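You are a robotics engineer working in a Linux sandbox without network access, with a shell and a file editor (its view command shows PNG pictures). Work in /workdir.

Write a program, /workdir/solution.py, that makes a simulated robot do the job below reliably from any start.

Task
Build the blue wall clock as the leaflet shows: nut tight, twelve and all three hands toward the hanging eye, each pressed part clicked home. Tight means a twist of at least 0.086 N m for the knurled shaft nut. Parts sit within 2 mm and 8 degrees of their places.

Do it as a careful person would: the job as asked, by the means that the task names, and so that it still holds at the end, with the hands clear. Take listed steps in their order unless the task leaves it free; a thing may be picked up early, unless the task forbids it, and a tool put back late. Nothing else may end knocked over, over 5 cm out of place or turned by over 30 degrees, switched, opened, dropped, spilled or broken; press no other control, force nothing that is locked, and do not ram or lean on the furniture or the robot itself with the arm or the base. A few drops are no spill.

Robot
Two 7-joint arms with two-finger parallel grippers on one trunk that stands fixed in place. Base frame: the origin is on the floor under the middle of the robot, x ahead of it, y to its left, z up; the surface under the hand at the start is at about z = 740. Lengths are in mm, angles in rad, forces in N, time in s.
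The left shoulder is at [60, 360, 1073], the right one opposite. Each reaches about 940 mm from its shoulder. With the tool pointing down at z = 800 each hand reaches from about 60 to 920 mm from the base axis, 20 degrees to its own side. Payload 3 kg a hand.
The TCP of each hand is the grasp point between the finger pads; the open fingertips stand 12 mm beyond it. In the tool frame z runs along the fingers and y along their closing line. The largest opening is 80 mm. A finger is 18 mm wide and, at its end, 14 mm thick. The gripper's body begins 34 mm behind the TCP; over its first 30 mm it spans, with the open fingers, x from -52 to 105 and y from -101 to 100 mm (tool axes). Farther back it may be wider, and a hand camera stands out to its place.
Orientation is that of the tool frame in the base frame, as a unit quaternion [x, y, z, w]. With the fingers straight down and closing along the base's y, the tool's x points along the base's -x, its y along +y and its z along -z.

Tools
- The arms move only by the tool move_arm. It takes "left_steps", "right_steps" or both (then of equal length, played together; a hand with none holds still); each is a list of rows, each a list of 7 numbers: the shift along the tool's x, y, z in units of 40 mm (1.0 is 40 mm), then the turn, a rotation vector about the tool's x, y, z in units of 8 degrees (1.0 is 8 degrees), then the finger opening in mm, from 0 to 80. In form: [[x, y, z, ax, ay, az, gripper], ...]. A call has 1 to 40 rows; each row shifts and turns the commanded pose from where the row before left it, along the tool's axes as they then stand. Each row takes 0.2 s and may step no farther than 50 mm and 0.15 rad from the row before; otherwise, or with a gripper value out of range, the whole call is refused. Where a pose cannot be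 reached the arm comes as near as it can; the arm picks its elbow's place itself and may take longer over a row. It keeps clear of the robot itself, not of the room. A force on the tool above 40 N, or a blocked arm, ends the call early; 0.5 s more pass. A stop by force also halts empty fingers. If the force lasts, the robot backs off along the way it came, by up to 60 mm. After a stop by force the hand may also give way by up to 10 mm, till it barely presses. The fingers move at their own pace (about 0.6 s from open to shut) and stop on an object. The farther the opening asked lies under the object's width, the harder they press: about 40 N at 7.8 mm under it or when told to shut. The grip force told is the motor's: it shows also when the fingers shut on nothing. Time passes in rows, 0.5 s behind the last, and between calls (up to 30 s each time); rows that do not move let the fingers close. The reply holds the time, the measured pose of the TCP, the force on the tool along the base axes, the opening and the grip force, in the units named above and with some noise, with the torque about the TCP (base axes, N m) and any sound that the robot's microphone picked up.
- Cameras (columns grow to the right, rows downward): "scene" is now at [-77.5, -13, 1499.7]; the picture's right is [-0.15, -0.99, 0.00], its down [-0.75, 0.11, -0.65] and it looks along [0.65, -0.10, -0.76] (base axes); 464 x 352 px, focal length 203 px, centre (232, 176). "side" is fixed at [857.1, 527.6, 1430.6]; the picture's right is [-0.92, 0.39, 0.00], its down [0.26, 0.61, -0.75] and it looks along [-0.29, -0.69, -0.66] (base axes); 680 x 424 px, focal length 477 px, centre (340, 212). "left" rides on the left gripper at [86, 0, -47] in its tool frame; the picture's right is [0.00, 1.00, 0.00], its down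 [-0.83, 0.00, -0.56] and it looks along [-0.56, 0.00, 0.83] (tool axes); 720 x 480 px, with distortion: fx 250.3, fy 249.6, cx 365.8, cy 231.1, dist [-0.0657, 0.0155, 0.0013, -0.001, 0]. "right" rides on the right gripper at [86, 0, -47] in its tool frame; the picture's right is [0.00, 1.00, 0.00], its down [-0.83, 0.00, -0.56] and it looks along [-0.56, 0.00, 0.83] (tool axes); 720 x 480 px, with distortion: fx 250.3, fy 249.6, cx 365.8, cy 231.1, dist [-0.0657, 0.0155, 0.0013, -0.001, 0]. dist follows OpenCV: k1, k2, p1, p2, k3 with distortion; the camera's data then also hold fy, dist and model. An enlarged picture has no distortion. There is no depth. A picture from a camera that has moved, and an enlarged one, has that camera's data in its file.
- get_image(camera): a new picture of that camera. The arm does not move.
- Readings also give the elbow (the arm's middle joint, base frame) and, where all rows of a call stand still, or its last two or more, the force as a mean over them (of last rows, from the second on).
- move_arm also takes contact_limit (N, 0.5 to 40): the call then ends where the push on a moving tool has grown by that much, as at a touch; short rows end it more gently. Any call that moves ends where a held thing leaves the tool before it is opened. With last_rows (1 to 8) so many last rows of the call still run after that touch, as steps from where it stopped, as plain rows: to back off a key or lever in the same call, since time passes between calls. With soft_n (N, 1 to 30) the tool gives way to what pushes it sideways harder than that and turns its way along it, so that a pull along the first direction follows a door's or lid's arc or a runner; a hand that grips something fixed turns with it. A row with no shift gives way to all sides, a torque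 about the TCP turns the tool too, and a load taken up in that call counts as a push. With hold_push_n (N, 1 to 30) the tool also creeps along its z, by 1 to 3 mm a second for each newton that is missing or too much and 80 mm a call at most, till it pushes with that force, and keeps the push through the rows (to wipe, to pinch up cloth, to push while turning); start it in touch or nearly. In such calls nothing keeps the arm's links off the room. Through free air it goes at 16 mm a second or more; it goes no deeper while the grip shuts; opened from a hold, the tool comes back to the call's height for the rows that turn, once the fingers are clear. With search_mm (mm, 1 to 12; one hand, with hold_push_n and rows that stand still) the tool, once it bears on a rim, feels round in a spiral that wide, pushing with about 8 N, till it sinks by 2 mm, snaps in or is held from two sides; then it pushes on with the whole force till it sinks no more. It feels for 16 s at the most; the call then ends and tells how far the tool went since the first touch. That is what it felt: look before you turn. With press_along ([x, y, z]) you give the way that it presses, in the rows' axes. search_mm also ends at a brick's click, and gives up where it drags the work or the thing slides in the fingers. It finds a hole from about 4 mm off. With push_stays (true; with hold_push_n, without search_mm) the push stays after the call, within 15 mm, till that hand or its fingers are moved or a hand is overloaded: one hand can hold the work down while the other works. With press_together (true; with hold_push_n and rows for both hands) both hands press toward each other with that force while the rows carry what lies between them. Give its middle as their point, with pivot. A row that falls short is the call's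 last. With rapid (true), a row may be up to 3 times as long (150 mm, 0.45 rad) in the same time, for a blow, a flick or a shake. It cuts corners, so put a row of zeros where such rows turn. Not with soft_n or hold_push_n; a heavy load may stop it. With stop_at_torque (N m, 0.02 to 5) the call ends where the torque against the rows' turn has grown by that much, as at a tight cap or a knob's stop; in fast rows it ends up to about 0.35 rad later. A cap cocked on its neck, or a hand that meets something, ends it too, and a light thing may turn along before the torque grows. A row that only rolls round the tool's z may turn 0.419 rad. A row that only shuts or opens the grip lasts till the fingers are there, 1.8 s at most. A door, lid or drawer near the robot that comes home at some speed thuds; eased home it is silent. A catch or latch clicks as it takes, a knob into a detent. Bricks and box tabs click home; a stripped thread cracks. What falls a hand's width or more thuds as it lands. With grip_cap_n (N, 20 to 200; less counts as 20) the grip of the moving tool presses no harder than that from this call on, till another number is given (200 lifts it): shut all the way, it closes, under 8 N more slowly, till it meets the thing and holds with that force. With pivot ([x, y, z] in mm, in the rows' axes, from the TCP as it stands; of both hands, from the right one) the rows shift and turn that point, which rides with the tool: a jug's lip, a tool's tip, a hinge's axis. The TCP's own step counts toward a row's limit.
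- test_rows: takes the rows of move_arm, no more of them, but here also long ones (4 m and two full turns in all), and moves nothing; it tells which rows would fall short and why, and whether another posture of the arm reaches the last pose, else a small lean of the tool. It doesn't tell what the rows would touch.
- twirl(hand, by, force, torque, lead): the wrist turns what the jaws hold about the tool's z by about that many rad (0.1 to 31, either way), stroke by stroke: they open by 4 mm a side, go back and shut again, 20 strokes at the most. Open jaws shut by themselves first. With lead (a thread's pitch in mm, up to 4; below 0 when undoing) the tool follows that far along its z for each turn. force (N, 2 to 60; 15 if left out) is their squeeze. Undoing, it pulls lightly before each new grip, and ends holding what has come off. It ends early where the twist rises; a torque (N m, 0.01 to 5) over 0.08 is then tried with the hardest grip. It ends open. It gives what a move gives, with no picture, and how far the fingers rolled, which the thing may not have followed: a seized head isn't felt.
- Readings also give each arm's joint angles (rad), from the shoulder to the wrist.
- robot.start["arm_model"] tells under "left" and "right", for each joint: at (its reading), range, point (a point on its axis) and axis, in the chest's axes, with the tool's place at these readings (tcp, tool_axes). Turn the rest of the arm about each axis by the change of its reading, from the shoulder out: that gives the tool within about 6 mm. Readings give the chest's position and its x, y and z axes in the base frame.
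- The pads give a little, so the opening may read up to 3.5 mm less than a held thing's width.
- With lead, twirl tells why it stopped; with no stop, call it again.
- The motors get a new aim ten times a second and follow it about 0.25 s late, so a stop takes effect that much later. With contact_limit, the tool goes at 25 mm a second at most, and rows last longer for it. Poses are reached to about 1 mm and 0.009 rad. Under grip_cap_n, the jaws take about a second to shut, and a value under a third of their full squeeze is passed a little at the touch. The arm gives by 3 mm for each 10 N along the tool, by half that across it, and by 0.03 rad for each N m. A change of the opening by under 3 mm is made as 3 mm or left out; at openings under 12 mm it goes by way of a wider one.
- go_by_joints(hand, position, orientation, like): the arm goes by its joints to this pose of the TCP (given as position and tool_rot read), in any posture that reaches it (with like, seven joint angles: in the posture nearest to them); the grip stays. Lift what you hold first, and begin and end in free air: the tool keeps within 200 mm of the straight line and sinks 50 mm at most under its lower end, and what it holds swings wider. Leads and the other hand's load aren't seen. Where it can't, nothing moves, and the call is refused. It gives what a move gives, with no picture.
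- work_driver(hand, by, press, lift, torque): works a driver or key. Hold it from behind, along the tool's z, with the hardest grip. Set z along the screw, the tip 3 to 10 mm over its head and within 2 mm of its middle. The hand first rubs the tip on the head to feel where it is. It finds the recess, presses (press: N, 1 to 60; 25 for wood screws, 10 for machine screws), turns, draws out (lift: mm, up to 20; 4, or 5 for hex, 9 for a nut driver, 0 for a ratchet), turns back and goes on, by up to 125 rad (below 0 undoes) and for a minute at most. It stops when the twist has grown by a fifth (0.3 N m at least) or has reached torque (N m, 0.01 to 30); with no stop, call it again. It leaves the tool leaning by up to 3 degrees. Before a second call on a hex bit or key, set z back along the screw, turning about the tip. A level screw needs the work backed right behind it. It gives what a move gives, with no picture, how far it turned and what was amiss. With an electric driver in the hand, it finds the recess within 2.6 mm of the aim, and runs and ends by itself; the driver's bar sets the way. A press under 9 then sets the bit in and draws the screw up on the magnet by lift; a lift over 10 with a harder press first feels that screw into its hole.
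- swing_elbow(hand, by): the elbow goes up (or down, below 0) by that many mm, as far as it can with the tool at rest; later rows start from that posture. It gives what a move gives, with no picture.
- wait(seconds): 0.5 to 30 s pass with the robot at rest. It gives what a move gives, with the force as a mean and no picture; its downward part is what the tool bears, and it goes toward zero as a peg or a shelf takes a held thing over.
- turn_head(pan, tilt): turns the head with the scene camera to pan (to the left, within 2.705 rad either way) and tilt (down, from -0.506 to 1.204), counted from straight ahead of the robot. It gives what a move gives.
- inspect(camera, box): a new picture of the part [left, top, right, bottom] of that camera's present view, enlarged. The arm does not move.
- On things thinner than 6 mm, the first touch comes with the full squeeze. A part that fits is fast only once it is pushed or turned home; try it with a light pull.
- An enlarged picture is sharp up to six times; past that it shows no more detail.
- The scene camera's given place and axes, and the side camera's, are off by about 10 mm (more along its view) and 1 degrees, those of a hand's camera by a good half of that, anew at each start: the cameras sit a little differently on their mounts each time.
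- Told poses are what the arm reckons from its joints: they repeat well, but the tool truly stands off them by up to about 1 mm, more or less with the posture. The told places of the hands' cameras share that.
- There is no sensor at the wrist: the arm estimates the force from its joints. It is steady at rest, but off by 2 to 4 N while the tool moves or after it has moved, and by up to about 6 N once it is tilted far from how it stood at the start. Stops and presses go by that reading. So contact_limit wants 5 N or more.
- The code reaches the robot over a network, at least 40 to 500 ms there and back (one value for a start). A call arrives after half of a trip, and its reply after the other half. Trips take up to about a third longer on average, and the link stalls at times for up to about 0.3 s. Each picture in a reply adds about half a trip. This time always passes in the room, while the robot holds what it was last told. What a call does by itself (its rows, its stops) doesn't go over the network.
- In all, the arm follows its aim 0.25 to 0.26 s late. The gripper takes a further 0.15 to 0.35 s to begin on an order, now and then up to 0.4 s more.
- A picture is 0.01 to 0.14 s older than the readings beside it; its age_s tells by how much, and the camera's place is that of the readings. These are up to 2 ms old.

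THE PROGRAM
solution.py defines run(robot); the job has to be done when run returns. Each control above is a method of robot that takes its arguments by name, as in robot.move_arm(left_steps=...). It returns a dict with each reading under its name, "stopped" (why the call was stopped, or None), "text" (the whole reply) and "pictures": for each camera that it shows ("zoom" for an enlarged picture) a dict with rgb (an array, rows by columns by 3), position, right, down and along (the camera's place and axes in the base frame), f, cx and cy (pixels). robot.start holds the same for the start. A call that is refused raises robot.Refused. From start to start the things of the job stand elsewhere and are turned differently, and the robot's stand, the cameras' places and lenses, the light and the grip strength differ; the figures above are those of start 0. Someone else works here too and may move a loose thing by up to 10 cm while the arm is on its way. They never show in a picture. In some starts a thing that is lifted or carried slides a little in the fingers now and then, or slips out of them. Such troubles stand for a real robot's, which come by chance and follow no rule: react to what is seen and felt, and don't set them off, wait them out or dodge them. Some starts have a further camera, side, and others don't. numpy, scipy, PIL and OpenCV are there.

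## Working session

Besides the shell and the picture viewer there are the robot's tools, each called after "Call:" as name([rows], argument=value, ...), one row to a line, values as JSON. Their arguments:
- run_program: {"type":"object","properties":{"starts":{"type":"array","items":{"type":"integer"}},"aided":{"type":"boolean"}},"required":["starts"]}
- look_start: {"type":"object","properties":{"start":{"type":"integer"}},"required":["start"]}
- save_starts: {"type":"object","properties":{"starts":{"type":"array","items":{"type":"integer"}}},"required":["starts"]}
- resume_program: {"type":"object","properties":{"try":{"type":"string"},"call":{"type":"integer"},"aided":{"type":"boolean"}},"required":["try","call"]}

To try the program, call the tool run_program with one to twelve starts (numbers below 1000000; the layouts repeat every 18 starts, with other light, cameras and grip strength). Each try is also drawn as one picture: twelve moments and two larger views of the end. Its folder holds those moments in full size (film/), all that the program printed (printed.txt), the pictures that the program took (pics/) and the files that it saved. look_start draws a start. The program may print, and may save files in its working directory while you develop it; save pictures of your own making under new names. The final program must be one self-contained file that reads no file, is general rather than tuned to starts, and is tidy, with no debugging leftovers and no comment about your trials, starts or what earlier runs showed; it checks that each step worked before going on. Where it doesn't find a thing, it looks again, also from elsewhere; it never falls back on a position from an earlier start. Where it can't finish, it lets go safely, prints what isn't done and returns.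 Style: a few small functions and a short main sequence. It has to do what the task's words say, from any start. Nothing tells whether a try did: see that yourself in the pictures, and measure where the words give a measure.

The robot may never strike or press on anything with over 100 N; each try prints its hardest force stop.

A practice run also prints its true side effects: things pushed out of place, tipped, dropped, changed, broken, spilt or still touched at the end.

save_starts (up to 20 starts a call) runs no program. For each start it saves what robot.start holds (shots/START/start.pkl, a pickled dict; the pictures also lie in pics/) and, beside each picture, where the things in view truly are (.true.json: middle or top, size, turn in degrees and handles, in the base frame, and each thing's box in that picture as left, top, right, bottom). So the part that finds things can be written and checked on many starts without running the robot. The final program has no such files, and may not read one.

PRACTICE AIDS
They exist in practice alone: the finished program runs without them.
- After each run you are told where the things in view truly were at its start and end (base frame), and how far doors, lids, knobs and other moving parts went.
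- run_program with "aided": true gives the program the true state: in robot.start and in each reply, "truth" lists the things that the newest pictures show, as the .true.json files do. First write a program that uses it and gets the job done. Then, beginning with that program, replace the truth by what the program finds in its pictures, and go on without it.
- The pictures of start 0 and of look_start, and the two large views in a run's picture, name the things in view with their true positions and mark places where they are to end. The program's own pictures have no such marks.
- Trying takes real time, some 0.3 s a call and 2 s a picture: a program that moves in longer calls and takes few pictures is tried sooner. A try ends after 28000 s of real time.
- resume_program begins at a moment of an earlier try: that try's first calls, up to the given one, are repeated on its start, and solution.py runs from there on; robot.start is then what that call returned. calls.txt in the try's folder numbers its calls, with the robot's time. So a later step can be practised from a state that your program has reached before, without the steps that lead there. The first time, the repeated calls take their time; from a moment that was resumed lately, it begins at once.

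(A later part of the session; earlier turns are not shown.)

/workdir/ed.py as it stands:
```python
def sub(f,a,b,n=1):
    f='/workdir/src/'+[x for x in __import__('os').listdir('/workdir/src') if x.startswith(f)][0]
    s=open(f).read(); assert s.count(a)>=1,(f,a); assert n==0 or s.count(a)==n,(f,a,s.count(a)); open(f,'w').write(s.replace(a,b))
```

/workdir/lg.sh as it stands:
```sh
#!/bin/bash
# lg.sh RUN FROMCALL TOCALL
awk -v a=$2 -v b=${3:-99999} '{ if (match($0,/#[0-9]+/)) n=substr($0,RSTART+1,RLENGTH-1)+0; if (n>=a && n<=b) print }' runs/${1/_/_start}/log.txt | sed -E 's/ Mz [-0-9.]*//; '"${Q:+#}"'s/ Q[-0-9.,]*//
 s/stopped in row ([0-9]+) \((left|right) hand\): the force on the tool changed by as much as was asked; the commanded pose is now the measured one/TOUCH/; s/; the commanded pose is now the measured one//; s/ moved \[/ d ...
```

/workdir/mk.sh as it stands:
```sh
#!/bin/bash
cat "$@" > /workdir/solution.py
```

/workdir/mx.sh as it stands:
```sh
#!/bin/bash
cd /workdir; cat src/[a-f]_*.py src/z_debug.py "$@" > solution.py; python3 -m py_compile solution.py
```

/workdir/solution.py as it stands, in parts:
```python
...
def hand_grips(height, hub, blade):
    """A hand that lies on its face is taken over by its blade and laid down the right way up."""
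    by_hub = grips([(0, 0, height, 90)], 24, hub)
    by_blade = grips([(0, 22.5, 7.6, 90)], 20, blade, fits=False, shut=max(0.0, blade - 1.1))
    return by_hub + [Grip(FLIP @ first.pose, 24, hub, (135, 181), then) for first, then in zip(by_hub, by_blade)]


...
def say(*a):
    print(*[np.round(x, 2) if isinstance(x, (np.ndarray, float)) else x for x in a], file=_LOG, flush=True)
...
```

```bash
cd /workdir; W=150 ./lg.sh 033_806 545 600 | cut -c1-150; for f in runs/02[4-8]*/log.txt runs/030*/log.txt runs/033*/log.txt; do grep -A0 -h "short hand: " $f | sed "s#^#${f:5:12} #"; done | sort | uniq -c
```

```text
see#545 see_clock dial [714.87 141.82 765.73 | -82.6] q0.75 d[0.39 0.08 -0.23 | 0.1]
see#546 height_in_seat stud at 9 [708.37 192.57 769.62 | 7.4] q0.94 d[0.06 0.11 -0.61 | -0.0]
   check z 1.04
   owed stud at 9 0
==== #546 build_in short hand clock [714.87 141.82 740.03 | -82.6]
  #547 l [758.5 148.6 878.6 | 7.5] w0.0/0 g26 F -1.5 1.3 -1.6
see#548 see_clock dial [715.43 142.81 765.22 | -82.6] q0.76 d[-0.92 0.68 -0.5 | 0.0]
==== #548 grab short hand clock [715.43 142.81 739.52 | -82.6]
  #549 l [579.9 -74.4 832.6 | -4.1] w24.0/24 g0 F -2.0 -0.2 0.1
see#550 sight_up short hand [509.19 -68.31 762.14 | -94.8] q1.0 d[-0.5 -0.52 -1.18 | -0.2]
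  #551 l [509.7 -68.7 795.7 | -5.0] w24.0/24 g0 F -0.8 -0.5 -1.1
see#552 sight_up short hand [508.26 -68.34 762.29 | -94.9] q0.95 d[0.1 -0.92 0.14 | -0.0]
  #553 l [509.3 -67.8 784.6 | -4.5] w24.0/24 g0 F -1.4 0.5 -0.7
  #554 l [508.8 -67.3 771.0 | -4.6] w24.0/24 g0 F -1.7 0.1 -0.3 contact=8
  #555 l [508.8 -67.3 771.2 | -4.6] w10.5/0 g38 F -1.8 -0.2 -0.2 grip_ca=200.0
  #556 l [508.8 -67.3 771.2 | -4.6] w10.5/0 g38 F -1.8 0.1 -0.1
   grabbed [509.26 -68.37 761.33 | -94.7] cost 33 left
hand#557 short hand [-0.34 -0.01 -9.57 | -91.1] q0.8 was [0.55 -1.03 -9.87 | -90.1] free [ 0.38 -0.01  9.54]
  #558 l [509.2 -67.4 779.8 | -4.6] w10.5/0 g38 F -1.8 2.2 0.1
==== #558 insert short hand clock [715.43 142.81 739.52 | -82.6]
  #559 l [714.8 143.6 811.1 | 8.6] w10.5/0 g38 F -0.7 0.3 0.3
see#560 see_clock dial [715.15 143.21 765.69 | -82.6] q0.73 d[-0.43 -0.22 0.47 | 0.1]
hand#561 short hand [-0.82 -0.04 -9.23 | -90.9] q0.65 was [-0.34 -0.01 -9.57 | -91.1] free [ 0.87 -0.05  9.2 ]
  #562 l [715.8 143.0 795.8 | 8.6] w10.5/0 g38 F -1.4 0.6 -0.6
   off after settle [0.15 -0.35 11.73 | 0.3]
  #563 l [715.1 141.6 784.2 | 7.1] w10.5/0 g38 F -0.1 -1.8 8.4 hold_pu=8 search_=3 | the left tool went since the first touch: [-0.6, -1.4, -6.4]
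   off after stay [1.49 -1.16 0.12 | -1.2]
see#564 see_clock dial [714.94 141.08 765.8 | -81.9] q0.6 d[1.89 -0.58 0.15 | 0.7]
  #565 l [714.9 141.5 784.2 | 10.4] w10.5/0 g38 F 2.1 -0.9 7.5
  #566 l [714.9 141.5 784.2 | 10.4] w10.5/0 g38 F 0.8 -1.7 11.1
  #567 l [715.0 141.5 784.1 | 10.4] w10.5/0 g38 F -2.1 0.8 15.5
  #568 l [715.0 141.6 784.1 | 10.4] w10.5/0 g38 F -2.8 -0.5 18.7
  #569 l [715.1 141.6 784.1 | 10.4 -0.5 -0.4] w10.5/0 g38 F -3.3 0.7 24.1
  #570 l [715.0 141.6 784.1 | 10.4 -0.7 -0.4] w10.5/0 g38 F -2.6 1.1 26.8
  #571 l [715.0 141.6 784.1 | 10.4 -0.7 -0.4] w10.5/0 g38 F -4.4 1.8 30.6
  #572 l [715.0 141.6 784.1 | 10.4 -0.7 -0.4] w10.5/0 g37 F -2.6 -0.5 33.1
  #573 l [715.9 141.9 784.3 | 10.6 -0.8 -0.5] w10.5/0 g38 F -2.0 -1.6 3.2  | stopped in row 3 (left hand): the force on the tool passed its limit at 4
   off after press [-0.52 0.37 0.06 | 1.5 -0.5 1.1]
  #574 l [715.9 141.9 784.3 | 10.6 -0.9 -0.5] w10.5/0 g38 F -2.5 -1.3 3.8
  #575 l [715.9 141.9 784.3 | 10.6 -0.9 -0.5] w16.5/16 g0 F -0.2 -1.1 -0.7
  #576 l [715.6 141.5 818.5 | 10.6 -0.9 -0.5] w16.5/16 g0 F -0.4 0.0 -1.5
==== #576 fasten short hand clock [714.94 141.08 740.1 | -81.9]
==== #576 height_in_seat short hand clock [714.94 141.08 740.1 | -81.9]
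  #577 l [757.6 149.3 878.9 | 10.6] w16.5/16 g0 F -1.0 -0.4 -0.5
see#578 see_clock dial [716.15 141.48 765.42 | -82.1] q0.74 d[-0.22 1.25 -0.38 | -0.1]
see#579 height_in_seat short hand [717.06 142.06 772.03 | -78.7] q0.6 d[-0.45 0.98 -3.79 | 3.3]
   check z -2.59
==== #579 push short hand clock [716.15 141.48 739.72 | -82.1]
  #580 l [759.3 147.6 879.3 | 8.1] w7.0/8 g0 F -1.8 -0.3 0.5
see#581 see_clock dial [716.17 141.08 765.47 | -82.1] q0.74 d[0.39 -0.03 0.05 | 0.0]
  #582 l [715.9 141.3 812.5 | 8.1] w7.0/8 g0 F -0.5 0.1 -0.2
  #583 l [716.3 141.0 803.5 | 8.1] w7.0/8 g0 F 0.5 0.8 -0.1
  #584 l [716.2 140.9 801.1 | 8.1] w7.0/8 g0 F -0.4 0.4 0.5
  #585 l [717.0 140.6 789.3 | 8.1] w7.0/8 g0 F -1.0 -0.4 0.2 contact=6 | stopped in row 10 (left hand): the force on the tool changed by as much as wa
   tips after lower [0.59 0.71 2.63 | 90.2]
  #586 l [716.1 141.0 789.1 | 8.1] w7.0/8 g0 F -0.6 -1.0 3.5
  #587 l [716.7 140.7 789.0 | 8.1] w7.0/8 g0 F -1.6 -0.6 8.2
  #588 l [716.3 140.8 788.0 | 8.1] w7.0/8 g0 F -1.0 0.3 9.6  | heard: snap
   tips after press [0.32 0.13 1.33 | 90.2]
  #589 l [716.3 140.8 787.9 | 8.1] w7.0/8 g0 F -1.2 0.1 9.8
  #590 l [715.8 140.9 788.1 | 8.1] w7.0/8 g0 F 1.0 -0.2 4.0
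  #591 l [715.2 140.6 820.5 | 8.1] w7.0/8 g0 F 0.1 0.6 0.2
==== #591 height_in_seat short hand clock [716.17 141.08 739.77 | -82.1]
  #592 l [758.7 148.0 878.2 | 8.1] w7.0/8 g0 F -2.4 0.2 0.2
see#593 see_clock dial [716.22 141.5 765.56 | -82.1] q0.73 d[-0.41 0.11 0.08 | -0.0]
see#594 height_in_seat short hand [717.01 141.96 772.63 | -78.8] q0.6 d[-0.35 0.85 -3.32 | 3.3]
   check z -2.12
   owed short hand 0
==== #594 build_in long hand clock [716.22 141.5 739.86 | -82.1]
  #595 l [759.5 147.7 879.1 | 8.1] w7.0/8 g0 F -2.0 -0.6 -0.3
see#596 see_clock dial [716.03 140.99 765.38 | -82.1] q0.74 d[0.47 -0.26 -0.18 | -0.0]
==== #596 grab long hand clock [716.03 140.99 739.68 | -82.1]
  #597 l [582.0 -128.8 835.3 | -5.5 -0.6 0.4] w24.1/24 g0 F 0.6 0.1 1.3
see#598 sight_up long hand [505.18 -122.63 760.68 | -94.9] q0.99 d[-1.12 -0.66 0.03 | 0.5]
  #599 l [505.3 -123.2 795.7 | -4.9] w24.1/24 g0 F -2.1 1.0 -0.3
see#600 sight_up long hand [504.49 -123.04 761.64 | -94.9] q1.0 d[0.47 -0.65 0.95 | -0.1]
      1 024_start198 !! short hand: injected
      1 024_start198 !! short hand: the clock is not where it was
      7 024_start198 !! short hand: the fingers do not get down beside it
      8 024_start198 --
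      1 024_start199 !! short hand: injected
      1 024_start199 !! short hand: it is not seen in its seat
      1 024_start199 !! short hand: it is not where it was
      4 024_start199 !! short hand: it lies so that it cannot be taken
      4 024_start199 !! short hand: the fingers do not get down beside it
     10 024_start199 --
      1 024_start204 !! short hand: injected
      1 024_start210 !! short hand: injected
      1 024_start213 !! short hand: injected
      6 024_start213 !! short hand: the left arm did not get through
      4 024_start213 !! short hand: the right arm did not get through
     10 024_start213 --
      1 024_start214 !! short hand: injected
     10 024_start214 !! short hand: the fingers do not get down beside it
     10 024_start214 --
      1 024_start215 !! short hand: injected
      6 024_start215 !! short hand: the fingers do not get down beside it
      1 024_start215 !! short hand: the right arm did not get through
      7 024_start215 --
      1 025_start305 !! short hand: it has left the fingers
     10 026_start402 !! short hand: it does not point to twelve
      1 026_start402 !! short hand: the fingers did not close on it
     10 026_start402 --
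      1 026_start408 !! short hand: injected
      2 026_start408 !! short hand: it has left the fingers
      2 026_start408 --
      1 026_start409 !! short hand: injected
      6 026_start409 !! short hand: it does not point to twelve
      1 026_start409 !! short hand: it is not seen in its seat
      1 026_start409 !! short hand: it is not where it was
      2 026_start409 !! short hand: the fingers do not get down beside it
     10 026_start409 --
      1 026_start410 !! short hand: injected
      1 026_start411 !! short hand: injected
      1 026_start411 !! short hand: it is not seen in its seat
      1 026_start411 --
      1 026_start412 !! short hand: injected
      1 027_start504 !! short hand: the fingers did not close on it
      1 027_start511 !! short hand: injected
      1 027_start511 !! short hand: the fingers did not close on it
      1 027_start511 --
      1 028_start609 !! short hand: injected
      2 028_start609 !! short hand: it is not where it was
      2 028_start609 --
      1 028_start612 !! short hand: injected
      1 028_start612 !! short hand: it is not seen in its seat
      1 028_start612 --
```

```bash
cd /workdir; python3 - <<'E'
from ed import sub
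sub('c_p', "hand_grips(10.0, 10.4, 6.9)", "hand_grips(10.3, 10.4, 6.9)")
E
./mx.sh; export OMP_NUM_THREADS=1; python3 mock2.py | grep -c "is built"; timeout 400 python3 mock3.py 6 2>&1 | grep -c "is built"; ./mk.sh src/[a-f]_*.py; cp -r src src_034; cp solution.py solution_034.py; grep -c "say(" solution.py; wc -l solution.py; python3 -m py_compile solution.py; grep -n "open(\|pickle\|truth\|\.load(\|TODO\|XXX" solution.py; awk 'length>125' solution.py | wc -l; sed -n 1,40p solution.py; grep -n "#" solution.py | cut -c1-170
```

```text
18
0
0
1598 solution.py
0
"""Builds the blue wall clock as its leaflet shows.

Each part is found roughly by its colour and then exactly by fitting a model of its edges to an
enlarged picture of a hand camera. The same fit on the fingers tells how that camera is mounted.
Lengths are in mm, angles in degrees, poses are 4 x 4 matrices. A part's own frame has z up and
y toward twelve o'clock.
"""
import collections
import contextlib
import dataclasses
import itertools
import math
import re

import cv2
import numpy as np
from scipy import ndimage
from scipy.spatial.distance import cdist
from scipy.spatial.transform import Rotation


class Trouble(Exception):
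    """A step did not work."""


class Missing(Trouble):
    """A part is not where it was."""


class Stuck(Exception):
    """The job cannot go on."""


# ---------------------------------------------------------------- poses

def pose(x=0.0, y=0.0, z=0.0, yaw=0.0, pitch=0.0, roll=0.0):
    m = np.eye(4)
    m[:3, :3] = Rotation.from_euler('ZYX', [yaw, pitch, roll], degrees=True).as_matrix()
    m[:3, 3] = x, y, z
    return m
34:# ---------------------------------------------------------------- poses
109:# ---------------------------------------------------------------- edge models and their fit
110:# A model is an array with a row for each point of an edge: place, tangent, and the colour that
111:# the left of the tangent has more of than the right (ANY: unknown).
314:# ---------------------------------------------------------------- colour patches and their search
315:# A tint is log(red / green), log(blue / green) and the log of the brightness over the mat's.
373:# ---------------------------------------------------------------- the things' shapes
512:# ---------------------------------------------------------------- the kit
516:HINDERED, DETOUR, OUT_OF_REACH = 2000, 20000, 50000  # what such a way of taking a part costs
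522:    pose: np.ndarray        # of the tool, in the part's frame
525:    leans: tuple = (0, 45)  # it serves for a part that leans by so much
526:    then: object = None     # the grip with which the other hand takes the part over
527:    fits: bool = True       # whether the part can be built in with it
528:    shut: float = 0.0       # the opening asked while it holds
562:    rest: float             # height of its origin over the table where it lies ready
563:    top: float              # height of its patches over its origin
565:    seat: np.ndarray        # its pose in the finished clock's case
566:    hover: float = 0.0      # so far over its seat it is clear of everything
567:    rim: float = 0.0        # no higher over its seat it has entered
568:    push: tuple = ()        # where on it the fingertips press it home, and their opening
569:    period: int = 360       # turned by so much it is the same; 0 if it is round
570:    vague: bool = False     # little of it shows how it is turned
571:    margin: float = 58.0    # the room that it, or what it lies on, takes on the table
573:    soft: float = 0.0       # the fingers may squash it by so much more than usual
574:    tight: bool = False     # it is felt into its seat and pressed home in the fingers
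577:    swivels: bool = False   # it is held by its shaft, about which it may turn far
578:    drags: bool = True      # it can be drawn along under the fingertips
579:    lies: tuple = tuple(leans(14))  # how else than level it may come to lie
580:    doubt: float = 0.0      # it may lie so much higher or lower than thought, and then also aslant
581:    view: View = None       # the picture that it was found in
585:    astray: bool = False    # it has fallen or been moved, and may lie among other things
587:    home: bool = False      # it has clicked, or been screwed on
588:    missed: list = dataclasses.field(default_factory=list)  # the tool's poses that failed to take it
683:# ---------------------------------------------------------------- the arms
886:# ---------------------------------------------------------------- looking
1031:# ---------------------------------------------------------------- the bench
1035:# An arm takes a part, which lies at first, with a grip; the placer's tool ends at last.
1068:        self.above = None       # the working arm's last sight of the clock from above
1197:# ---------------------------------------------------------------- the steps
1328:    if not part.period:  # the pads have set it square
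```

```bash
cd /workdir; ./mx.sh; export OMP_NUM_THREADS=1; tail -12 mock3.py | cut -c1-200; timeout 550 python3 mock3.py 6 > /tmp/m3.txt 2>&1; echo rc $?; wc -l /tmp/m3.txt; tail -15 /tmp/m3.txt | cut -c1-220; cp solution_034.py solution.py
```

```text
    def stay(self,sec,**kw):
        if 'search_mm' in kw: self.lift(-13 if R.w[self.side]==16.3 else -3)
        st(self,sec,**kw)
    Arm.stay=stay
    try: G['run'](R)
    except Exception: out.append(traceback.format_exc())
    ok='built' in out[-1]
    if not ok or R.bad or V: print(k,seed,f'{R.t:.0f}s',sorted(R.bad)[-1:],' '.join(out[-16:] if not V else out))
    return ok
V='-v' in sys.argv
res=[trial(k,s*100+k,.25) for s in range(int(sys.argv[1])) for k in range(18)]
print(sum(res),len(res))
rc 0
6 /tmp/m3.txt
9 9 1082s [] [stud 180] <stud at 12: it is not seen in its seat> stuL [stud 180] stuL [stud 90] stuL [stud 49] stuL stuR stuL [stud 180] <stud at 12: it is not seen in its seat> stuL [stud 49] <Stopped: the stud at 12 is
10 10 142s [] DRAG casL movL batL rubL [rubber 0] <Stopped: the rubber washer lies too deep in the case for the fingers. Not done: rubber washer, dial, brass washer, nut, stud at 12, stud at 3, stud at 6, stud at 9, shor
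8 108 467s [] movL [movement 0] movL batL [battery 0] batL rubL [rubber 0] rubL diaL braL nutL stuL [stud 49] <Stopped: unseen stud at 12. Not done: stud at 12, stud at 3, stud at 6, stud at 9, short hand, long hand, swe
12 212 482s [] movL batL rubL diaL [dial 0] diaL braL nutL stuL [stud 90] stuR [stud 90] <Stopped: unseen stud at 12. Not done: stud at 12, stud at 3, stud at 6, stud at 9, short hand, long hand, sweep hand, bezel>
17 217 85s [] movL batL [battery 0] <Stopped: unseen battery. Not done: battery, rubber washer, dial, brass washer, nut, stud at 12, stud at 3, stud at 6, stud at 9, short hand, long hand, sweep hand, bezel>
103 108
```

```bash
cd /workdir; cmp solution.py solution_034.py && grep -c "say(" solution.py
```

```text
0
```

Call:
run_program(starts=[812,813,814,815,816,817,818,819,820,821,822,823])

```text
start 812: the program ran to its end; ended at 895 s after 681 calls; force stops 0; side effects: none; picture: runs/034_start812/film.png
truly, at the start (base frame, mm): wooden clock case middle [674.0, 212.0, 751.0], turned 85.0 degrees; rubber shaft washer middle [480.0, 388.0, 760.0], turned -97.0 degrees; blue dial pan middle [717.0, 404.0, 760.0], turned -78.0 degrees; brass shaft washer middle [473.0, 333.0, 760.0], turned -97.0 degrees; quartz clock movement middle [482.0, 185.0, 759.0], turned 7.0 degrees; clock battery middle [567.0, 469.0, 747.0], turned 160.0 degrees; knurled shaft nut middle [466.0, 279.0, 762.0], turned -97.0 degrees; hour stud middle [507.0, 83.0, 761.0], turned -86.0 degrees; hour stud middle [463.0, 79.0, 761.0], turned -86.0 degrees; hour stud middle [511.0, 39.0, 761.0], turned -86.0 degrees; hour stud middle [467.0, 35.0, 761.0], turned -86.0 degrees; short clock hand middle [486.0, -16.0, 760.0],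 turned -86.0 degrees; long clock hand middle [499.0, -71.0, 760.0], turned -86.0 degrees; sweep hand middle [500.0, -126.0, 761.0], turned -86.0 degrees; glazed clock bezel middle [678.0, -28.0, 747.0], turned 81.0 degrees; washer board middle [478.0, 378.0, 750.0], turned -97.0 degrees
truly, at the end (base frame, mm): wooden clock case middle [676.0, 211.0, 751.0], turned 85.0 degrees; rubber shaft washer middle [689.0, 210.0, 763.0], turned -118.0 degrees; blue dial pan middle [689.0, 210.0, 772.0], turned 85.0 degrees; brass shaft washer middle [689.0, 210.0, 766.0], turned -120.0 degrees; quartz clock movement middle [684.0, 211.0, 764.0], turned 85.0 degrees; clock battery middle [708.0, 209.0, 754.0], turned 85.0 degrees; knurled shaft nut middle [689.0, 210.0, 769.0], turned -144.0 degrees; hour stud middle [740.0, 205.0, 766.0], turned -60.0 degrees; hour stud middle [694.0, 261.0, 766.0], turned -151.0 degrees; hour stud middle [685.0, 159.0, 766.0], turned -150.0 degrees; hour stud middle [639.0, 215.0, 766.0], turned -46.0 degrees; short clock hand middle [675.0, 211.0, 775.0], turned 85.0 degrees; long clock hand middle [666.0, 212.0, 778.0], turned 85.0 degrees; sweep hand middle [669.0, 212.0, 782.0], turned 85.0 degrees; glazed clock bezel middle [689.0, 210.0, 782.0], turned 84.0 degrees; train bridge middle [635.0, -510.0, 818.0], turned -90.0 degrees
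The clock is built.

start 813: the program ran to its end; ended at 816 s after 701 calls; force stops 0; side effects: none; picture: runs/034_start813/film.png
truly, at the start (base frame, mm): wooden clock case middle [571.0, 7.0, 751.0], turned -94.0 degrees; rubber shaft washer middle [407.0, 195.0, 760.0], turned -90.0 degrees; blue dial pan middle [556.0, 197.0, 760.0], turned -81.0 degrees; brass shaft washer middle [407.0, 140.0, 760.0], turned -90.0 degrees; quartz clock movement middle [407.0, -16.0, 759.0], turned 170.0 degrees; clock battery middle [321.0, 297.0, 747.0], turned 7.0 degrees; knurled shaft nut middle [407.0, 85.0, 762.0], turned -90.0 degrees; hour stud middle [393.0, -142.0, 761.0], turned -78.0 degrees; hour stud middle [350.0, -152.0, 761.0], turned -78.0 degrees; hour stud middle [402.0, -185.0, 761.0], turned -78.0 degrees; hour stud middle [359.0, -195.0, 761.0], turned -78.0 degrees; short clock hand middle [384.0, -243.0, 760.0], turned -78.0 degrees; long clock hand middle [404.0, -295.0, 760.0], turned -78.0 degrees; sweep hand middle [412.0, -350.0, 761.0], turned -78.0 degrees; glazed clock bezel middle [568.0, -237.0, 747.0], turned -92.0 degrees; washer board middle [407.0, 185.0, 750.0], turned -90.0 degrees
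truly, at the end (base frame, mm): wooden clock case middle [572.0, 14.0, 751.0], turned -96.0 degrees; rubber shaft washer middle [559.0, 15.0, 763.0], turned -111.0 degrees; blue dial pan middle [558.0, 15.0, 772.0], turned -96.0 degrees; brass shaft washer middle [559.0, 16.0, 766.0], turned -114.0 degrees; quartz clock movement middle [563.0, 14.0, 764.0], turned -96.0 degrees; clock battery middle [540.0, 17.0, 755.0], turned -97.0 degrees; knurled shaft nut middle [558.0, 15.0, 769.0], turned -126.0 degrees; hour stud middle [508.0, 21.0, 766.0], turned -114.0 degrees; hour stud middle [553.0, -35.0, 766.0], turned -22.0 degrees; hour stud middle [564.0, 66.0, 766.0], turned -22.0 degrees; hour stud middle [609.0, 10.0, 766.0], turned -110.0 degrees; short clock hand middle [573.0, 14.0, 775.0], turned -96.0 degrees; long clock hand middle [582.0, 13.0, 778.0], turned -96.0 degrees; sweep hand middle [578.0, 13.0, 782.0], turned -95.0 degrees; glazed clock bezel middle [558.0, 15.0, 782.0], turned -96.0 degrees; damaged dark wheel middle [470.0, -520.0, 787.0], turned -90.0 degrees
The clock is built.

start 814: the program ran to its end; ended at 1125 s after 685 calls; force stops 0; side effects: none; picture: runs/034_start814/film.png
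truly, at the start (base frame, mm): wooden clock case middle [646.0, -2.0, 751.0], turned -87.0 degrees; rubber shaft washer middle [465.0, 188.0, 760.0], turned -92.0 degrees; blue dial pan middle [612.0, 159.0, 760.0], turned -101.0 degrees; brass shaft washer middle [463.0, 133.0, 760.0], turned -92.0 degrees; quartz clock movement middle [640.0, -161.0, 759.0], turned -174.0 degrees; clock battery middle [403.0, 152.0, 747.0], turned -97.0 degrees; knurled shaft nut middle [462.0, 78.0, 762.0], turned -92.0 degrees; hour stud middle [473.0, -64.0, 761.0], turned -89.0 degrees; hour stud middle [429.0, -65.0, 761.0], turned -89.0 degrees; hour stud middle [474.0, -108.0, 761.0], turned -89.0 degrees; hour stud middle [430.0, -109.0, 761.0], turned -89.0 degrees; short clock hand middle [446.0, -161.0, 760.0], turned -89.0 degrees; long clock hand middle [456.0, -216.0, 760.0], turned -89.0 degrees; sweep hand middle [453.0, -271.0, 761.0], turned -89.0 degrees; glazed clock bezel middle [716.0, -326.0, 747.0], turned 23.0 degrees; dial rest middle [612.0, 159.0, 746.0], turned -101.0 degrees
truly, at the end (base frame, mm): wooden clock case middle [654.0, -8.0, 751.0], turned -83.0 degrees; rubber shaft washer middle [641.0, -9.0, 763.0], turned -115.0 degrees; blue dial pan middle [640.0, -10.0, 772.0], turned -83.0 degrees; brass shaft washer middle [641.0, -10.0, 766.0], turned -100.0 degrees; quartz clock movement middle [646.0, -9.0, 764.0], turned -83.0 degrees; clock battery middle [622.0, -12.0, 754.0], turned -84.0 degrees; knurled shaft nut middle [641.0, -9.0, 769.0], turned -151.0 degrees; hour stud middle [646.0, -60.0, 766.0], turned -26.0 degrees; hour stud middle [590.0, -16.0, 766.0], turned -126.0 degrees; hour stud middle [691.0, -4.0, 766.0],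 turned -113.0 degrees; hour stud middle [635.0, 41.0, 766.0], turned -26.0 degrees; short clock hand middle [655.0, -8.0, 775.0], turned -83.0 degrees; long clock hand middle [664.0, -7.0, 778.0], turned -83.0 degrees; sweep hand middle [661.0, -7.0, 782.0], turned -84.0 degrees; glazed clock bezel middle [640.0, -10.0, 782.0], turned 97.0 degrees; damaged dark wheel middle [520.0, -520.0, 787.0], turned -90.0 degrees
The clock is built.

start 815: the program ran to its end; ended at 832 s after 725 calls; force stops 0; side effects: none; picture: runs/034_start815/film.png
truly, at the start (base frame, mm): wooden clock case middle [729.0, 135.0, 751.0], turned -90.0 degrees; rubber shaft washer middle [548.0, 343.0, 760.0], turned -87.0 degrees; blue dial pan middle [725.0, 359.0, 760.0], turned -76.0 degrees; brass shaft washer middle [551.0, 288.0, 760.0], turned -87.0 degrees; quartz clock movement middle [585.0, 115.0, 759.0], turned -34.0 degrees; clock battery middle [588.0, 513.0, 747.0], turned 81.0 degrees; knurled shaft nut middle [553.0, 233.0, 762.0], turned -87.0 degrees; hour stud middle [540.0, 10.0, 761.0], turned -89.0 degrees; hour stud middle [496.0, 9.0, 761.0], turned -89.0 degrees; hour stud middle [542.0, -34.0, 761.0], turned -89.0 degrees; hour stud middle [498.0, -35.0, 761.0], turned -89.0 degrees; short clock hand middle [513.0, -87.0, 760.0], turned -89.0 degrees; long clock hand middle [524.0, -142.0, 760.0], turned -89.0 degrees; sweep hand middle [522.0, -197.0, 761.0], turned -89.0 degrees; glazed clock bezel middle [774.0, -80.0, 747.0], turned -174.0 degrees; hands board middle [521.0, -102.0, 750.0], turned -89.0 degrees
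truly, at the end (base frame, mm): wooden clock case middle [735.0, 138.0, 751.0], turned -90.0 degrees; rubber shaft washer middle [721.0, 139.0, 763.0], turned -103.0 degrees; blue dial pan middle [721.0, 138.0, 772.0], turned -90.0 degrees; brass shaft washer middle [721.0, 138.0, 766.0], turned -89.0 degrees; quartz clock movement middle [726.0, 138.0, 764.0], turned -90.0 degrees; clock battery middle [702.0, 138.0, 755.0], turned -90.0 degrees; knurled shaft nut middle [721.0, 138.0, 769.0], turned -110.0 degrees; hour stud middle [670.0, 138.0, 766.0], turned -59.0 degrees; hour stud middle [721.0, 189.0, 766.0], turned -133.0 degrees; hour stud middle [721.0, 87.0, 766.0], turned -133.0 degrees; hour stud middle [772.0, 138.0, 766.0], turned -43.0 degrees; short clock hand middle [736.0, 138.0, 775.0], turned -90.0 degrees; long clock hand middle [745.0, 138.0, 778.0], turned -90.0 degrees; sweep hand middle [741.0, 139.0, 782.0], turned -89.0 degrees; glazed clock bezel middle [721.0, 138.0, 782.0], turned 89.0 degrees; knurled pillar nut middle [685.0, -473.0, 827.0], turned -90.0 degrees
The clock is built.

start 816: the program ran to its end; ended at 864 s after 709 calls; force stops 2, the hardest at 45 N; side effects: none; picture: runs/034_start816/film.png
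truly, at the start (base frame, mm): wooden clock case middle [743.0, 89.0, 751.0], turned -74.0 degrees; rubber shaft washer middle [549.0, 394.0, 760.0], turned -91.0 degrees; blue dial pan middle [766.0, 329.0, 760.0], turned -105.0 degrees; brass shaft washer middle [548.0, 339.0, 760.0], turned -91.0 degrees; quartz clock movement middle [585.0, 120.0, 759.0], turned -81.0 degrees; clock battery middle [598.0, 397.0, 756.0], turned 13.0 degrees; knurled shaft nut middle [547.0, 284.0, 762.0], turned -91.0 degrees; hour stud middle [544.0, 15.0, 761.0], turned -88.0 degrees; hour stud middle [500.0, 13.0, 761.0], turned -88.0 degrees; hour stud middle [545.0, -29.0, 761.0], turned -88.0 degrees; hour stud middle [501.0, -31.0, 761.0], turned -88.0 degrees; short clock hand middle [518.0, -83.0, 760.0], turned -88.0 degrees; long clock hand middle [529.0, -137.0, 760.0], turned -88.0 degrees; sweep hand middle [528.0, -193.0, 761.0], turned -88.0 degrees; glazed clock bezel middle [733.0, -154.0, 747.0], turned 128.0 degrees; hands board middle [526.0, -98.0, 750.0], turned -88.0 degrees
truly, at the end (base frame, mm): wooden clock case middle [737.0, 90.0, 751.0], turned -76.0 degrees; rubber shaft washer middle [724.0, 87.0, 763.0], turned -121.0 degrees; blue dial pan middle [724.0, 87.0, 772.0], turned -76.0 degrees; brass shaft washer middle [724.0, 87.0, 766.0], turned -108.0 degrees; quartz clock movement middle [728.0, 88.0, 764.0], turned -76.0 degrees; clock battery middle [705.0, 82.0, 754.0], turned -74.0 degrees; knurled shaft nut middle [724.0, 87.0, 769.0], turned -133.0 degrees; hour stud middle [674.0, 75.0, 766.0], turned -44.0 degrees; hour stud middle [736.0, 38.0, 766.0], turned -116.0 degrees; hour stud middle [711.0, 137.0, 766.0], turned -119.0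 degrees; hour stud middle [773.0, 99.0, 766.0], turned -28.0 degrees; short clock hand middle [738.0, 91.0, 775.0], turned -76.0 degrees; long clock hand middle [746.0, 92.0, 778.0], turned -77.0 degrees; sweep hand middle [743.0, 92.0, 782.0], turned -76.0 degrees; glazed clock bezel middle [724.0, 87.0, 782.0], turned 104.0 degrees; knurled pillar nut middle [685.0, -473.0, 827.0], turned -90.0 degrees
The clock is built.

start 817: the program ran to its end; ended at 861 s after 695 calls; force stops 0; side effects: none; picture: runs/034_start817/film.png
truly, at the start (base frame, mm): wooden clock case middle [596.0, 42.0, 751.0], turned -104.0 degrees; rubber shaft washer middle [407.0, 245.0, 760.0], turned -90.0 degrees; blue dial pan middle [585.0, 228.0, 760.0], turned -77.0 degrees; brass shaft washer middle [407.0, 190.0, 760.0], turned -90.0 degrees; quartz clock movement middle [404.0, 46.0, 759.0], turned -144.0 degrees; clock battery middle [323.0, 342.0, 747.0], turned 23.0 degrees; knurled shaft nut middle [407.0, 135.0, 762.0], turned -90.0 degrees; hour stud middle [412.0, -42.0, 761.0], turned -86.0 degrees; hour stud middle [369.0, -45.0, 761.0], turned -86.0 degrees; hour stud middle [416.0, -85.0, 761.0], turned -86.0 degrees; short clock hand middle [390.0, -140.0, 760.0], turned -86.0 degrees; long clock hand middle [403.0, -195.0, 760.0], turned -86.0 degrees; sweep hand middle [403.0, -250.0, 761.0], turned -86.0 degrees; glazed clock bezel middle [631.0, -214.0, 747.0], turned -174.0 degrees; dial rest middle [585.0, 228.0, 746.0], turned -77.0 degrees; washer board middle [407.0, 235.0, 750.0], turned -90.0 degrees
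truly, at the end (base frame, mm): wooden clock case middle [600.0, 43.0, 751.0], turned -104.0 degrees; rubber shaft washer middle [587.0, 46.0, 763.0], turned -115.0 degrees; blue dial pan middle [587.0, 46.0, 772.0], turned -104.0 degrees; brass shaft washer middle [587.0, 46.0, 766.0], turned -91.0 degrees; quartz clock movement middle [592.0, 45.0, 764.0], turned -104.0 degrees; clock battery middle [569.0, 51.0, 754.0], turned -103.0 degrees; knurled shaft nut middle [587.0, 47.0, 769.0], turned -118.0 degrees; hour stud middle [538.0, 59.0, 766.0], turned -54.0 degrees; hour stud middle [575.0, -3.0, 766.0], turned -131.0 degrees; hour stud middle [600.0, 96.0, 766.0], turned -145.0 degrees; hour stud middle [637.0, 34.0, 766.0], turned -42.0 degrees; short clock hand middle [601.0, 43.0, 775.0], turned -105.0 degrees; long clock hand middle [610.0, 41.0, 778.0], turned -104.0 degrees; sweep hand middle [607.0, 42.0, 782.0], turned -105.0 degrees; glazed clock bezel middle [587.0, 46.0, 782.0], turned -104.0 degrees; knurled pillar nut middle [535.0, -573.0, 827.0], turned -90.0 degrees
The clock is built.

start 818: the program ran to its end; ended at 1061 s after 695 calls; force stops 0; side effects: none; picture: runs/034_start818/film.png
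truly, at the start (base frame, mm): wooden clock case middle [672.0, 117.0, 751.0], turned 148.0 degrees; rubber shaft washer middle [446.0, 400.0, 760.0], turned -100.0 degrees; blue dial pan middle [654.0, 353.0, 760.0], turned -120.0 degrees; brass shaft washer middle [436.0, 346.0, 760.0], turned -100.0 degrees; quartz clock movement middle [432.0, 200.0, 759.0], turned -76.0 degrees; clock battery middle [385.0, 504.0, 747.0], turned -161.0 degrees; knurled shaft nut middle [426.0, 292.0, 762.0], turned -100.0 degrees; hour stud middle [489.0, 110.0, 761.0], turned -95.0 degrees; hour stud middle [446.0, 114.0, 761.0], turned -95.0 degrees; hour stud middle [485.0, 66.0, 761.0], turned -95.0 degrees; hour stud middle [442.0, 70.0, 761.0], turned -95.0 degrees; short clock hand middle [451.0, 16.0, 760.0], turned -95.0 degrees; long clock hand middle [455.0, -40.0, 760.0], turned -95.0 degrees; sweep hand middle [447.0, -94.0, 761.0], turned -95.0 degrees; glazed clock bezel middle [739.0, -111.0, 747.0], turned 156.0 degrees; washer board middle [444.0, 391.0, 750.0], turned -100.0 degrees
truly, at the end (base frame, mm): wooden clock case middle [679.0, 120.0, 751.0], turned 144.0 degrees; rubber shaft washer middle [687.0, 131.0, 763.0], turned -120.0 degrees; blue dial pan middle [687.0, 131.0, 772.0], turned 144.0 degrees; brass shaft washer middle [686.0, 132.0, 766.0], turned -119.0 degrees; quartz clock movement middle [684.0, 127.0, 764.0], turned 144.0 degrees; clock battery middle [698.0, 147.0, 754.0], turned 144.0 degrees; knurled shaft nut middle [687.0, 131.0, 769.0], turned -138.0 degrees; hour stud middle [646.0, 162.0, 766.0], turned -96.0 degrees; hour stud middle [717.0, 172.0, 766.0], turned -7.0 degrees; hour stud middle [656.0, 90.0, 766.0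], turned -11.0 degrees; hour stud middle [728.0, 101.0, 766.0], turned -100.0 degrees; short clock hand middle [678.0, 119.0, 775.0], turned 145.0 degrees; long clock hand middle [673.0, 112.0, 778.0], turned 144.0 degrees; sweep hand middle [675.0, 115.0, 782.0], turned 144.0 degrees; glazed clock bezel middle [687.0, 131.0, 782.0], turned 144.0 degrees; train bridge middle [585.0, -510.0, 818.0], turned -90.0 degrees
The clock is built.

start 819: the program ran to its end; ended at 803 s after 702 calls; force stops 0; side effects: none; picture: runs/034_start819/film.png
truly, at the start (base frame, mm): wooden clock case middle [701.0, 29.0, 751.0], turned -82.0 degrees; rubber shaft washer middle [501.0, 265.0, 760.0], turned -80.0 degrees; blue dial pan middle [707.0, 220.0, 760.0], turned -92.0 degrees; brass shaft washer middle [510.0, 211.0, 760.0], turned -80.0 degrees; quartz clock movement middle [697.0, 349.0, 759.0], turned -69.0 degrees; clock battery middle [426.0, 389.0, 747.0], turned -97.0 degrees; knurled shaft nut middle [520.0, 157.0, 762.0], turned -80.0 degrees; hour stud middle [560.0, 47.0, 761.0], turned -91.0 degrees; hour stud middle [516.0, 47.0, 761.0], turned -91.0 degrees; hour stud middle [559.0, 3.0, 761.0], turned -91.0 degrees; hour stud middle [515.0, 3.0, 761.0], turned -91.0 degrees; short clock hand middle [529.0, -50.0, 760.0], turned -91.0 degrees; long clock hand middle [537.0, -105.0, 760.0], turned -91.0 degrees; sweep hand middle [532.0, -160.0, 761.0], turned -91.0 degrees; glazed clock bezel middle [690.0, -172.0, 747.0], turned 75.0 degrees; long diver strap middle [575.0, 519.0, 761.0], turned -90.0 degrees
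truly, at the end (base frame, mm): wooden clock case middle [702.0, 31.0, 751.0], turned -81.0 degrees; rubber shaft washer middle [688.0, 30.0, 763.0], turned -86.0 degrees; blue dial pan middle [688.0, 30.0, 772.0], turned -81.0 degrees; brass shaft washer middle [688.0, 29.0, 766.0], turned -90.0 degrees; quartz clock movement middle [693.0, 30.0, 764.0], turned -81.0 degrees; clock battery middle [669.0, 26.0, 754.0], turned -82.0 degrees; knurled shaft nut middle [688.0, 29.0, 769.0], turned -119.0 degrees; hour stud middle [696.0, -21.0, 766.0], turned -142.0 degrees; hour stud middle [638.0, 22.0, 766.0], turned -53.0 degrees; hour stud middle [739.0, 37.0, 766.0], turned -52.0 degrees; hour stud middle [681.0, 80.0, 766.0], turned -128.0 degrees; short clock hand middle [703.0, 31.0, 775.0], turned -81.0 degrees; long clock hand middle [711.0, 33.0, 778.0], turned -81.0 degrees; sweep hand middle [708.0, 32.0, 782.0], turned -81.0 degrees; glazed clock bezel middle [688.0, 30.0, 782.0], turned 99.0 degrees; damaged dark wheel middle [570.0, -470.0, 787.0], turned -90.0 degrees
The clock is built.

start 820: the program ran to its end; ended at 941 s after 794 calls; force stops 1, the hardest at 43 N; side effects: none; picture: runs/034_start820/film.png
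truly, at the start (base frame, mm): wooden clock case middle [799.0, 23.0, 751.0], turned -91.0 degrees; rubber shaft washer middle [606.0, 294.0, 760.0], turned -105.0 degrees; blue dial pan middle [804.0, 201.0, 760.0], turned -119.0 degrees; brass shaft washer middle [592.0, 241.0, 760.0], turned -105.0 degrees; quartz clock movement middle [637.0, -2.0, 759.0], turned 165.0 degrees; clock battery middle [553.0, 270.0, 756.0], turned -83.0 degrees; knurled shaft nut middle [577.0, 188.0, 762.0], turned -105.0 degrees; hour stud middle [590.0, -81.0, 761.0], turned -91.0 degrees; hour stud middle [546.0, -80.0, 761.0], turned -91.0 degrees; hour stud middle [590.0, -125.0, 761.0], turned -91.0 degrees; hour stud middle [546.0, -124.0, 761.0], turned -91.0 degrees; short clock hand middle [560.0, -178.0, 760.0], turned -91.0 degrees; long clock hand middle [568.0, -233.0, 760.0], turned -91.0 degrees; sweep hand middle [563.0, -288.0, 761.0], turned -91.0 degrees; glazed clock bezel middle [792.0, -224.0, 747.0], turned -46.0 degrees; washer board middle [604.0, 284.0, 750.0], turned -105.0 degrees
truly, at the end (base frame, mm): wooden clock case middle [723.0, 62.0, 751.0], turned -97.0 degrees; rubber shaft washer middle [709.0, 63.0, 763.0], turned -143.0 degrees; blue dial pan middle [709.0, 63.0, 772.0], turned -97.0 degrees; brass shaft washer middle [710.0, 63.0, 766.0], turned -130.0 degrees; quartz clock movement middle [714.0, 63.0, 764.0], turned -97.0 degrees; clock battery middle [691.0, 66.0, 754.0], turned -96.0 degrees; knurled shaft nut middle [710.0, 63.0, 769.0], turned -158.0 degrees; hour stud middle [703.0, 13.0, 766.0], turned -134.0 degrees; hour stud middle [659.0, 69.0, 766.0], turned -53.0 degrees; hour stud middle [760.0, 57.0, 766.0],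 turned -55.0 degrees; hour stud middle [716.0, 114.0, 766.0], turned -142.0 degrees; short clock hand middle [724.0, 62.0, 775.0], turned -97.0 degrees; long clock hand middle [733.0, 61.0, 778.0], turned -96.0 degrees; sweep hand middle [729.0, 61.0, 782.0], turned -96.0 degrees; glazed clock bezel middle [709.0, 63.0, 782.0], turned 83.0 degrees; damaged dark wheel middle [670.0, -470.0, 787.0], turned -90.0 degrees
The clock is built.

start 821: the program ran to its end; ended at 1025 s after 745 calls; force stops 0; side effects: none; picture: runs/034_start821/film.png
truly, at the start (base frame, mm): wooden clock case middle [765.0, 64.0, 751.0], turned -86.0 degrees; rubber shaft washer middle [547.0, 230.0, 760.0], turned -80.0 degrees; blue dial pan middle [761.0, 248.0, 760.0], turned -94.0 degrees; brass shaft washer middle [556.0, 176.0, 760.0], turned -80.0 degrees; quartz clock movement middle [543.0, -3.0, 759.0], turned -135.0 degrees; clock battery middle [595.0, 170.0, 756.0], turned -90.0 degrees; knurled shaft nut middle [566.0, 122.0, 762.0], turned -80.0 degrees; hour stud middle [569.0, -92.0, 761.0], turned -87.0 degrees; hour stud middle [526.0, -95.0, 761.0], turned -87.0 degrees; hour stud middle [572.0, -136.0, 761.0], turned -87.0 degrees; hour stud middle [528.0, -139.0, 761.0], turned -87.0 degrees; short clock hand middle [545.0, -191.0, 760.0], turned -87.0 degrees; long clock hand middle [557.0, -245.0, 760.0], turned -87.0 degrees; sweep hand middle [556.0, -300.0, 761.0], turned -87.0 degrees; glazed clock bezel middle [736.0, -150.0, 747.0], turned -41.0 degrees; hands board middle [553.0, -205.0, 750.0], turned -87.0 degrees
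truly, at the end (base frame, mm): wooden clock case middle [691.0, 68.0, 751.0], turned -85.0 degrees; rubber shaft washer middle [677.0, 67.0, 763.0], turned -95.0 degrees; blue dial pan middle [678.0, 66.0, 772.0], turned -85.0 degrees; brass shaft washer middle [678.0, 67.0, 766.0], turned -89.0 degrees; quartz clock movement middle [683.0, 67.0, 764.0], turned -85.0 degrees; clock battery middle [659.0, 65.0, 755.0], turned -87.0 degrees; knurled shaft nut middle [678.0, 67.0, 769.0], turned -102.0 degrees; hour stud middle [627.0, 62.0, 766.0], turned -37.0 degrees; hour stud middle [673.0, 117.0, 766.0], turned -122.0 degrees; hour stud middle [682.0, 16.0, 766.0], turned -126.0 degrees; hour stud middle [728.0, 71.0, 766.0], turned -36.0 degrees; short clock hand middle [692.0, 68.0, 775.0], turned -84.0 degrees; long clock hand middle [701.0, 69.0, 778.0], turned -84.0 degrees; sweep hand middle [697.0, 69.0, 782.0], turned -84.0 degrees; glazed clock bezel middle [678.0, 66.0, 782.0], turned 95.0 degrees; damaged dark wheel middle [620.0, -470.0, 787.0], turned -90.0 degrees
The clock is built.

start 822: the program ran to its end; ended at 873 s after 735 calls; force stops 1, the hardest at 43 N; side effects: none; picture: runs/034_start822/film.png
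truly, at the start (base frame, mm): wooden clock case middle [607.0, 100.0, 751.0], turned -76.0 degrees; rubber shaft washer middle [418.0, 298.0, 760.0], turned -88.0 degrees; blue dial pan middle [610.0, 314.0, 760.0], turned -72.0 degrees; brass shaft washer middle [421.0, 243.0, 760.0], turned -88.0 degrees; quartz clock movement middle [412.0, 58.0, 759.0], turned -92.0 degrees; clock battery middle [374.0, 274.0, 756.0], turned 109.0 degrees; knurled shaft nut middle [423.0, 189.0, 762.0], turned -88.0 degrees; short clock hand middle [362.0, -118.0, 760.0], turned -90.0 degrees; long clock hand middle [371.0, -173.0, 760.0], turned -90.0 degrees; sweep hand middle [367.0, -228.0, 761.0], turned -90.0 degrees; glazed clock bezel middle [522.0, -114.0, 747.0], turned -94.0 degrees; dial rest middle [610.0, 314.0, 746.0], turned -72.0 degrees; washer board middle [419.0, 288.0, 750.0], turned -88.0 degrees; leaflet middle [832.0, 218.0, 873.0], turned -90.0 degrees; hands board middle [369.0, -133.0, 750.0], turned -90.0 degrees; knurled diver bezel middle [615.0, 569.0, 763.0], turned -90.0 degrees
truly, at the end (base frame, mm): wooden clock case middle [609.0, 102.0, 751.0], turned -77.0 degrees; rubber shaft washer middle [596.0, 99.0, 763.0], turned -103.0 degrees; blue dial pan middle [596.0, 98.0, 772.0], turned -76.0 degrees; brass shaft washer middle [596.0, 99.0, 766.0], turned -103.0 degrees; quartz clock movement middle [601.0, 100.0, 764.0], turned -77.0 degrees; clock battery middle [578.0, 94.0, 754.0], turned -77.0 degrees; knurled shaft nut middle [596.0, 99.0, 769.0], turned -119.0 degrees; hour stud middle [546.0, 86.0, 766.0], turned -32.0 degrees; hour stud middle [584.0, 148.0, 766.0], turned -107.0 degrees; hour stud middle [608.0, 49.0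, 766.0], turned -122.0 degrees; hour stud middle [645.0, 111.0, 766.0], turned -17.0 degrees; short clock hand middle [610.0, 102.0, 775.0], turned -76.0 degrees; long clock hand middle [619.0, 104.0, 778.0], turned -76.0 degrees; sweep hand middle [615.0, 103.0, 782.0], turned -76.0 degrees; glazed clock bezel middle [596.0, 98.0, 782.0], turned -76.0 degrees; knurled pillar nut middle [535.0, -523.0, 827.0], turned -90.0 degrees
dial: it has left the fingers
dial: it has left the fingers
The clock is built.

start 823: the program ran to its end; ended at 960 s after 750 calls; force stops 0; side effects: none; picture: runs/034_start823/film.png
truly, at the start (base frame, mm): wooden clock case middle [749.0, 116.0, 751.0], turned -98.0 degrees; rubber shaft washer middle [556.0, 346.0, 760.0], turned -93.0 degrees; blue dial pan middle [750.0, 366.0, 760.0], turned -101.0 degrees; brass shaft washer middle [553.0, 291.0, 760.0], turned -93.0 degrees; quartz clock movement middle [584.0, 134.0, 759.0], turned -107.0 degrees; clock battery middle [601.0, 507.0, 747.0], turned -140.0 degrees; knurled shaft nut middle [551.0, 236.0, 762.0], turned -93.0 degrees; hour stud middle [596.0, 44.0, 761.0], turned -102.0 degrees; hour stud middle [553.0, 53.0, 761.0], turned -102.0 degrees; hour stud middle [587.0, 1.0, 761.0], turned -102.0 degrees; hour stud middle [544.0, 10.0, 761.0], turned -102.0 degrees; short clock hand middle [547.0, -45.0, 760.0], turned -102.0 degrees; long clock hand middle [544.0, -100.0, 760.0], turned -102.0 degrees; sweep hand middle [529.0, -153.0, 761.0], turned -102.0 degrees; glazed clock bezel middle [738.0, -78.0, 747.0], turned 75.0 degrees; washer board middle [555.0, 336.0, 750.0], turned -93.0 degrees
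truly, at the end (base frame, mm): wooden clock case middle [745.0, 121.0, 751.0], turned -98.0 degrees; rubber shaft washer middle [731.0, 122.0, 763.0], turned -100.0 degrees; blue dial pan middle [731.0, 122.0, 772.0], turned -98.0 degrees; brass shaft washer middle [732.0, 122.0, 766.0], turned -108.0 degrees; quartz clock movement middle [737.0, 122.0, 764.0], turned -98.0 degrees; clock battery middle [713.0, 125.0, 754.0], turned -97.0 degrees; knurled shaft nut middle [732.0, 122.0, 769.0], turned -133.0 degrees; hour stud middle [681.0, 129.0, 766.0], turned -81.0 degrees; hour stud middle [724.0, 72.0, 766.0], turned -170.0 degrees; hour stud middle [738.0, 173.0, 766.0], turned -171.0 degrees; hour stud middle [782.0, 115.0, 766.0], turned -81.0 degrees; short clock hand middle [746.0, 121.0, 775.0], turned -98.0 degrees; long clock hand middle [755.0, 119.0, 778.0], turned -98.0 degrees; sweep hand middle [751.0, 120.0, 782.0], turned -97.0 degrees; glazed clock bezel middle [731.0, 122.0, 782.0], turned 83.0 degrees; knurled pillar nut middle [685.0, -473.0, 827.0], turned -90.0 degrees
The clock is built.
```

```bash
cd /workdir; cmp solution.py runs/034_start823/solution.py && cmp solution.py solution_034.py && echo "same as tested"; grep -c "say(\|pickle\|open(" solution.py; for s in $(seq 812 823); do echo "$s: $(tr '\n' ';' < runs/034_start$s/printed.txt)"; done
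```

```text
same as tested
0
812: The clock is built.;
813: The clock is built.;
814: The clock is built.;
815: The clock is built.;
816: The clock is built.;
817: The clock is built.;
818: The clock is built.;
819: The clock is built.;
820: The clock is built.;
821: The clock is built.;
822: dial: it has left the fingers;dial: it has left the fingers;The clock is built.;
823: The clock is built.;
```

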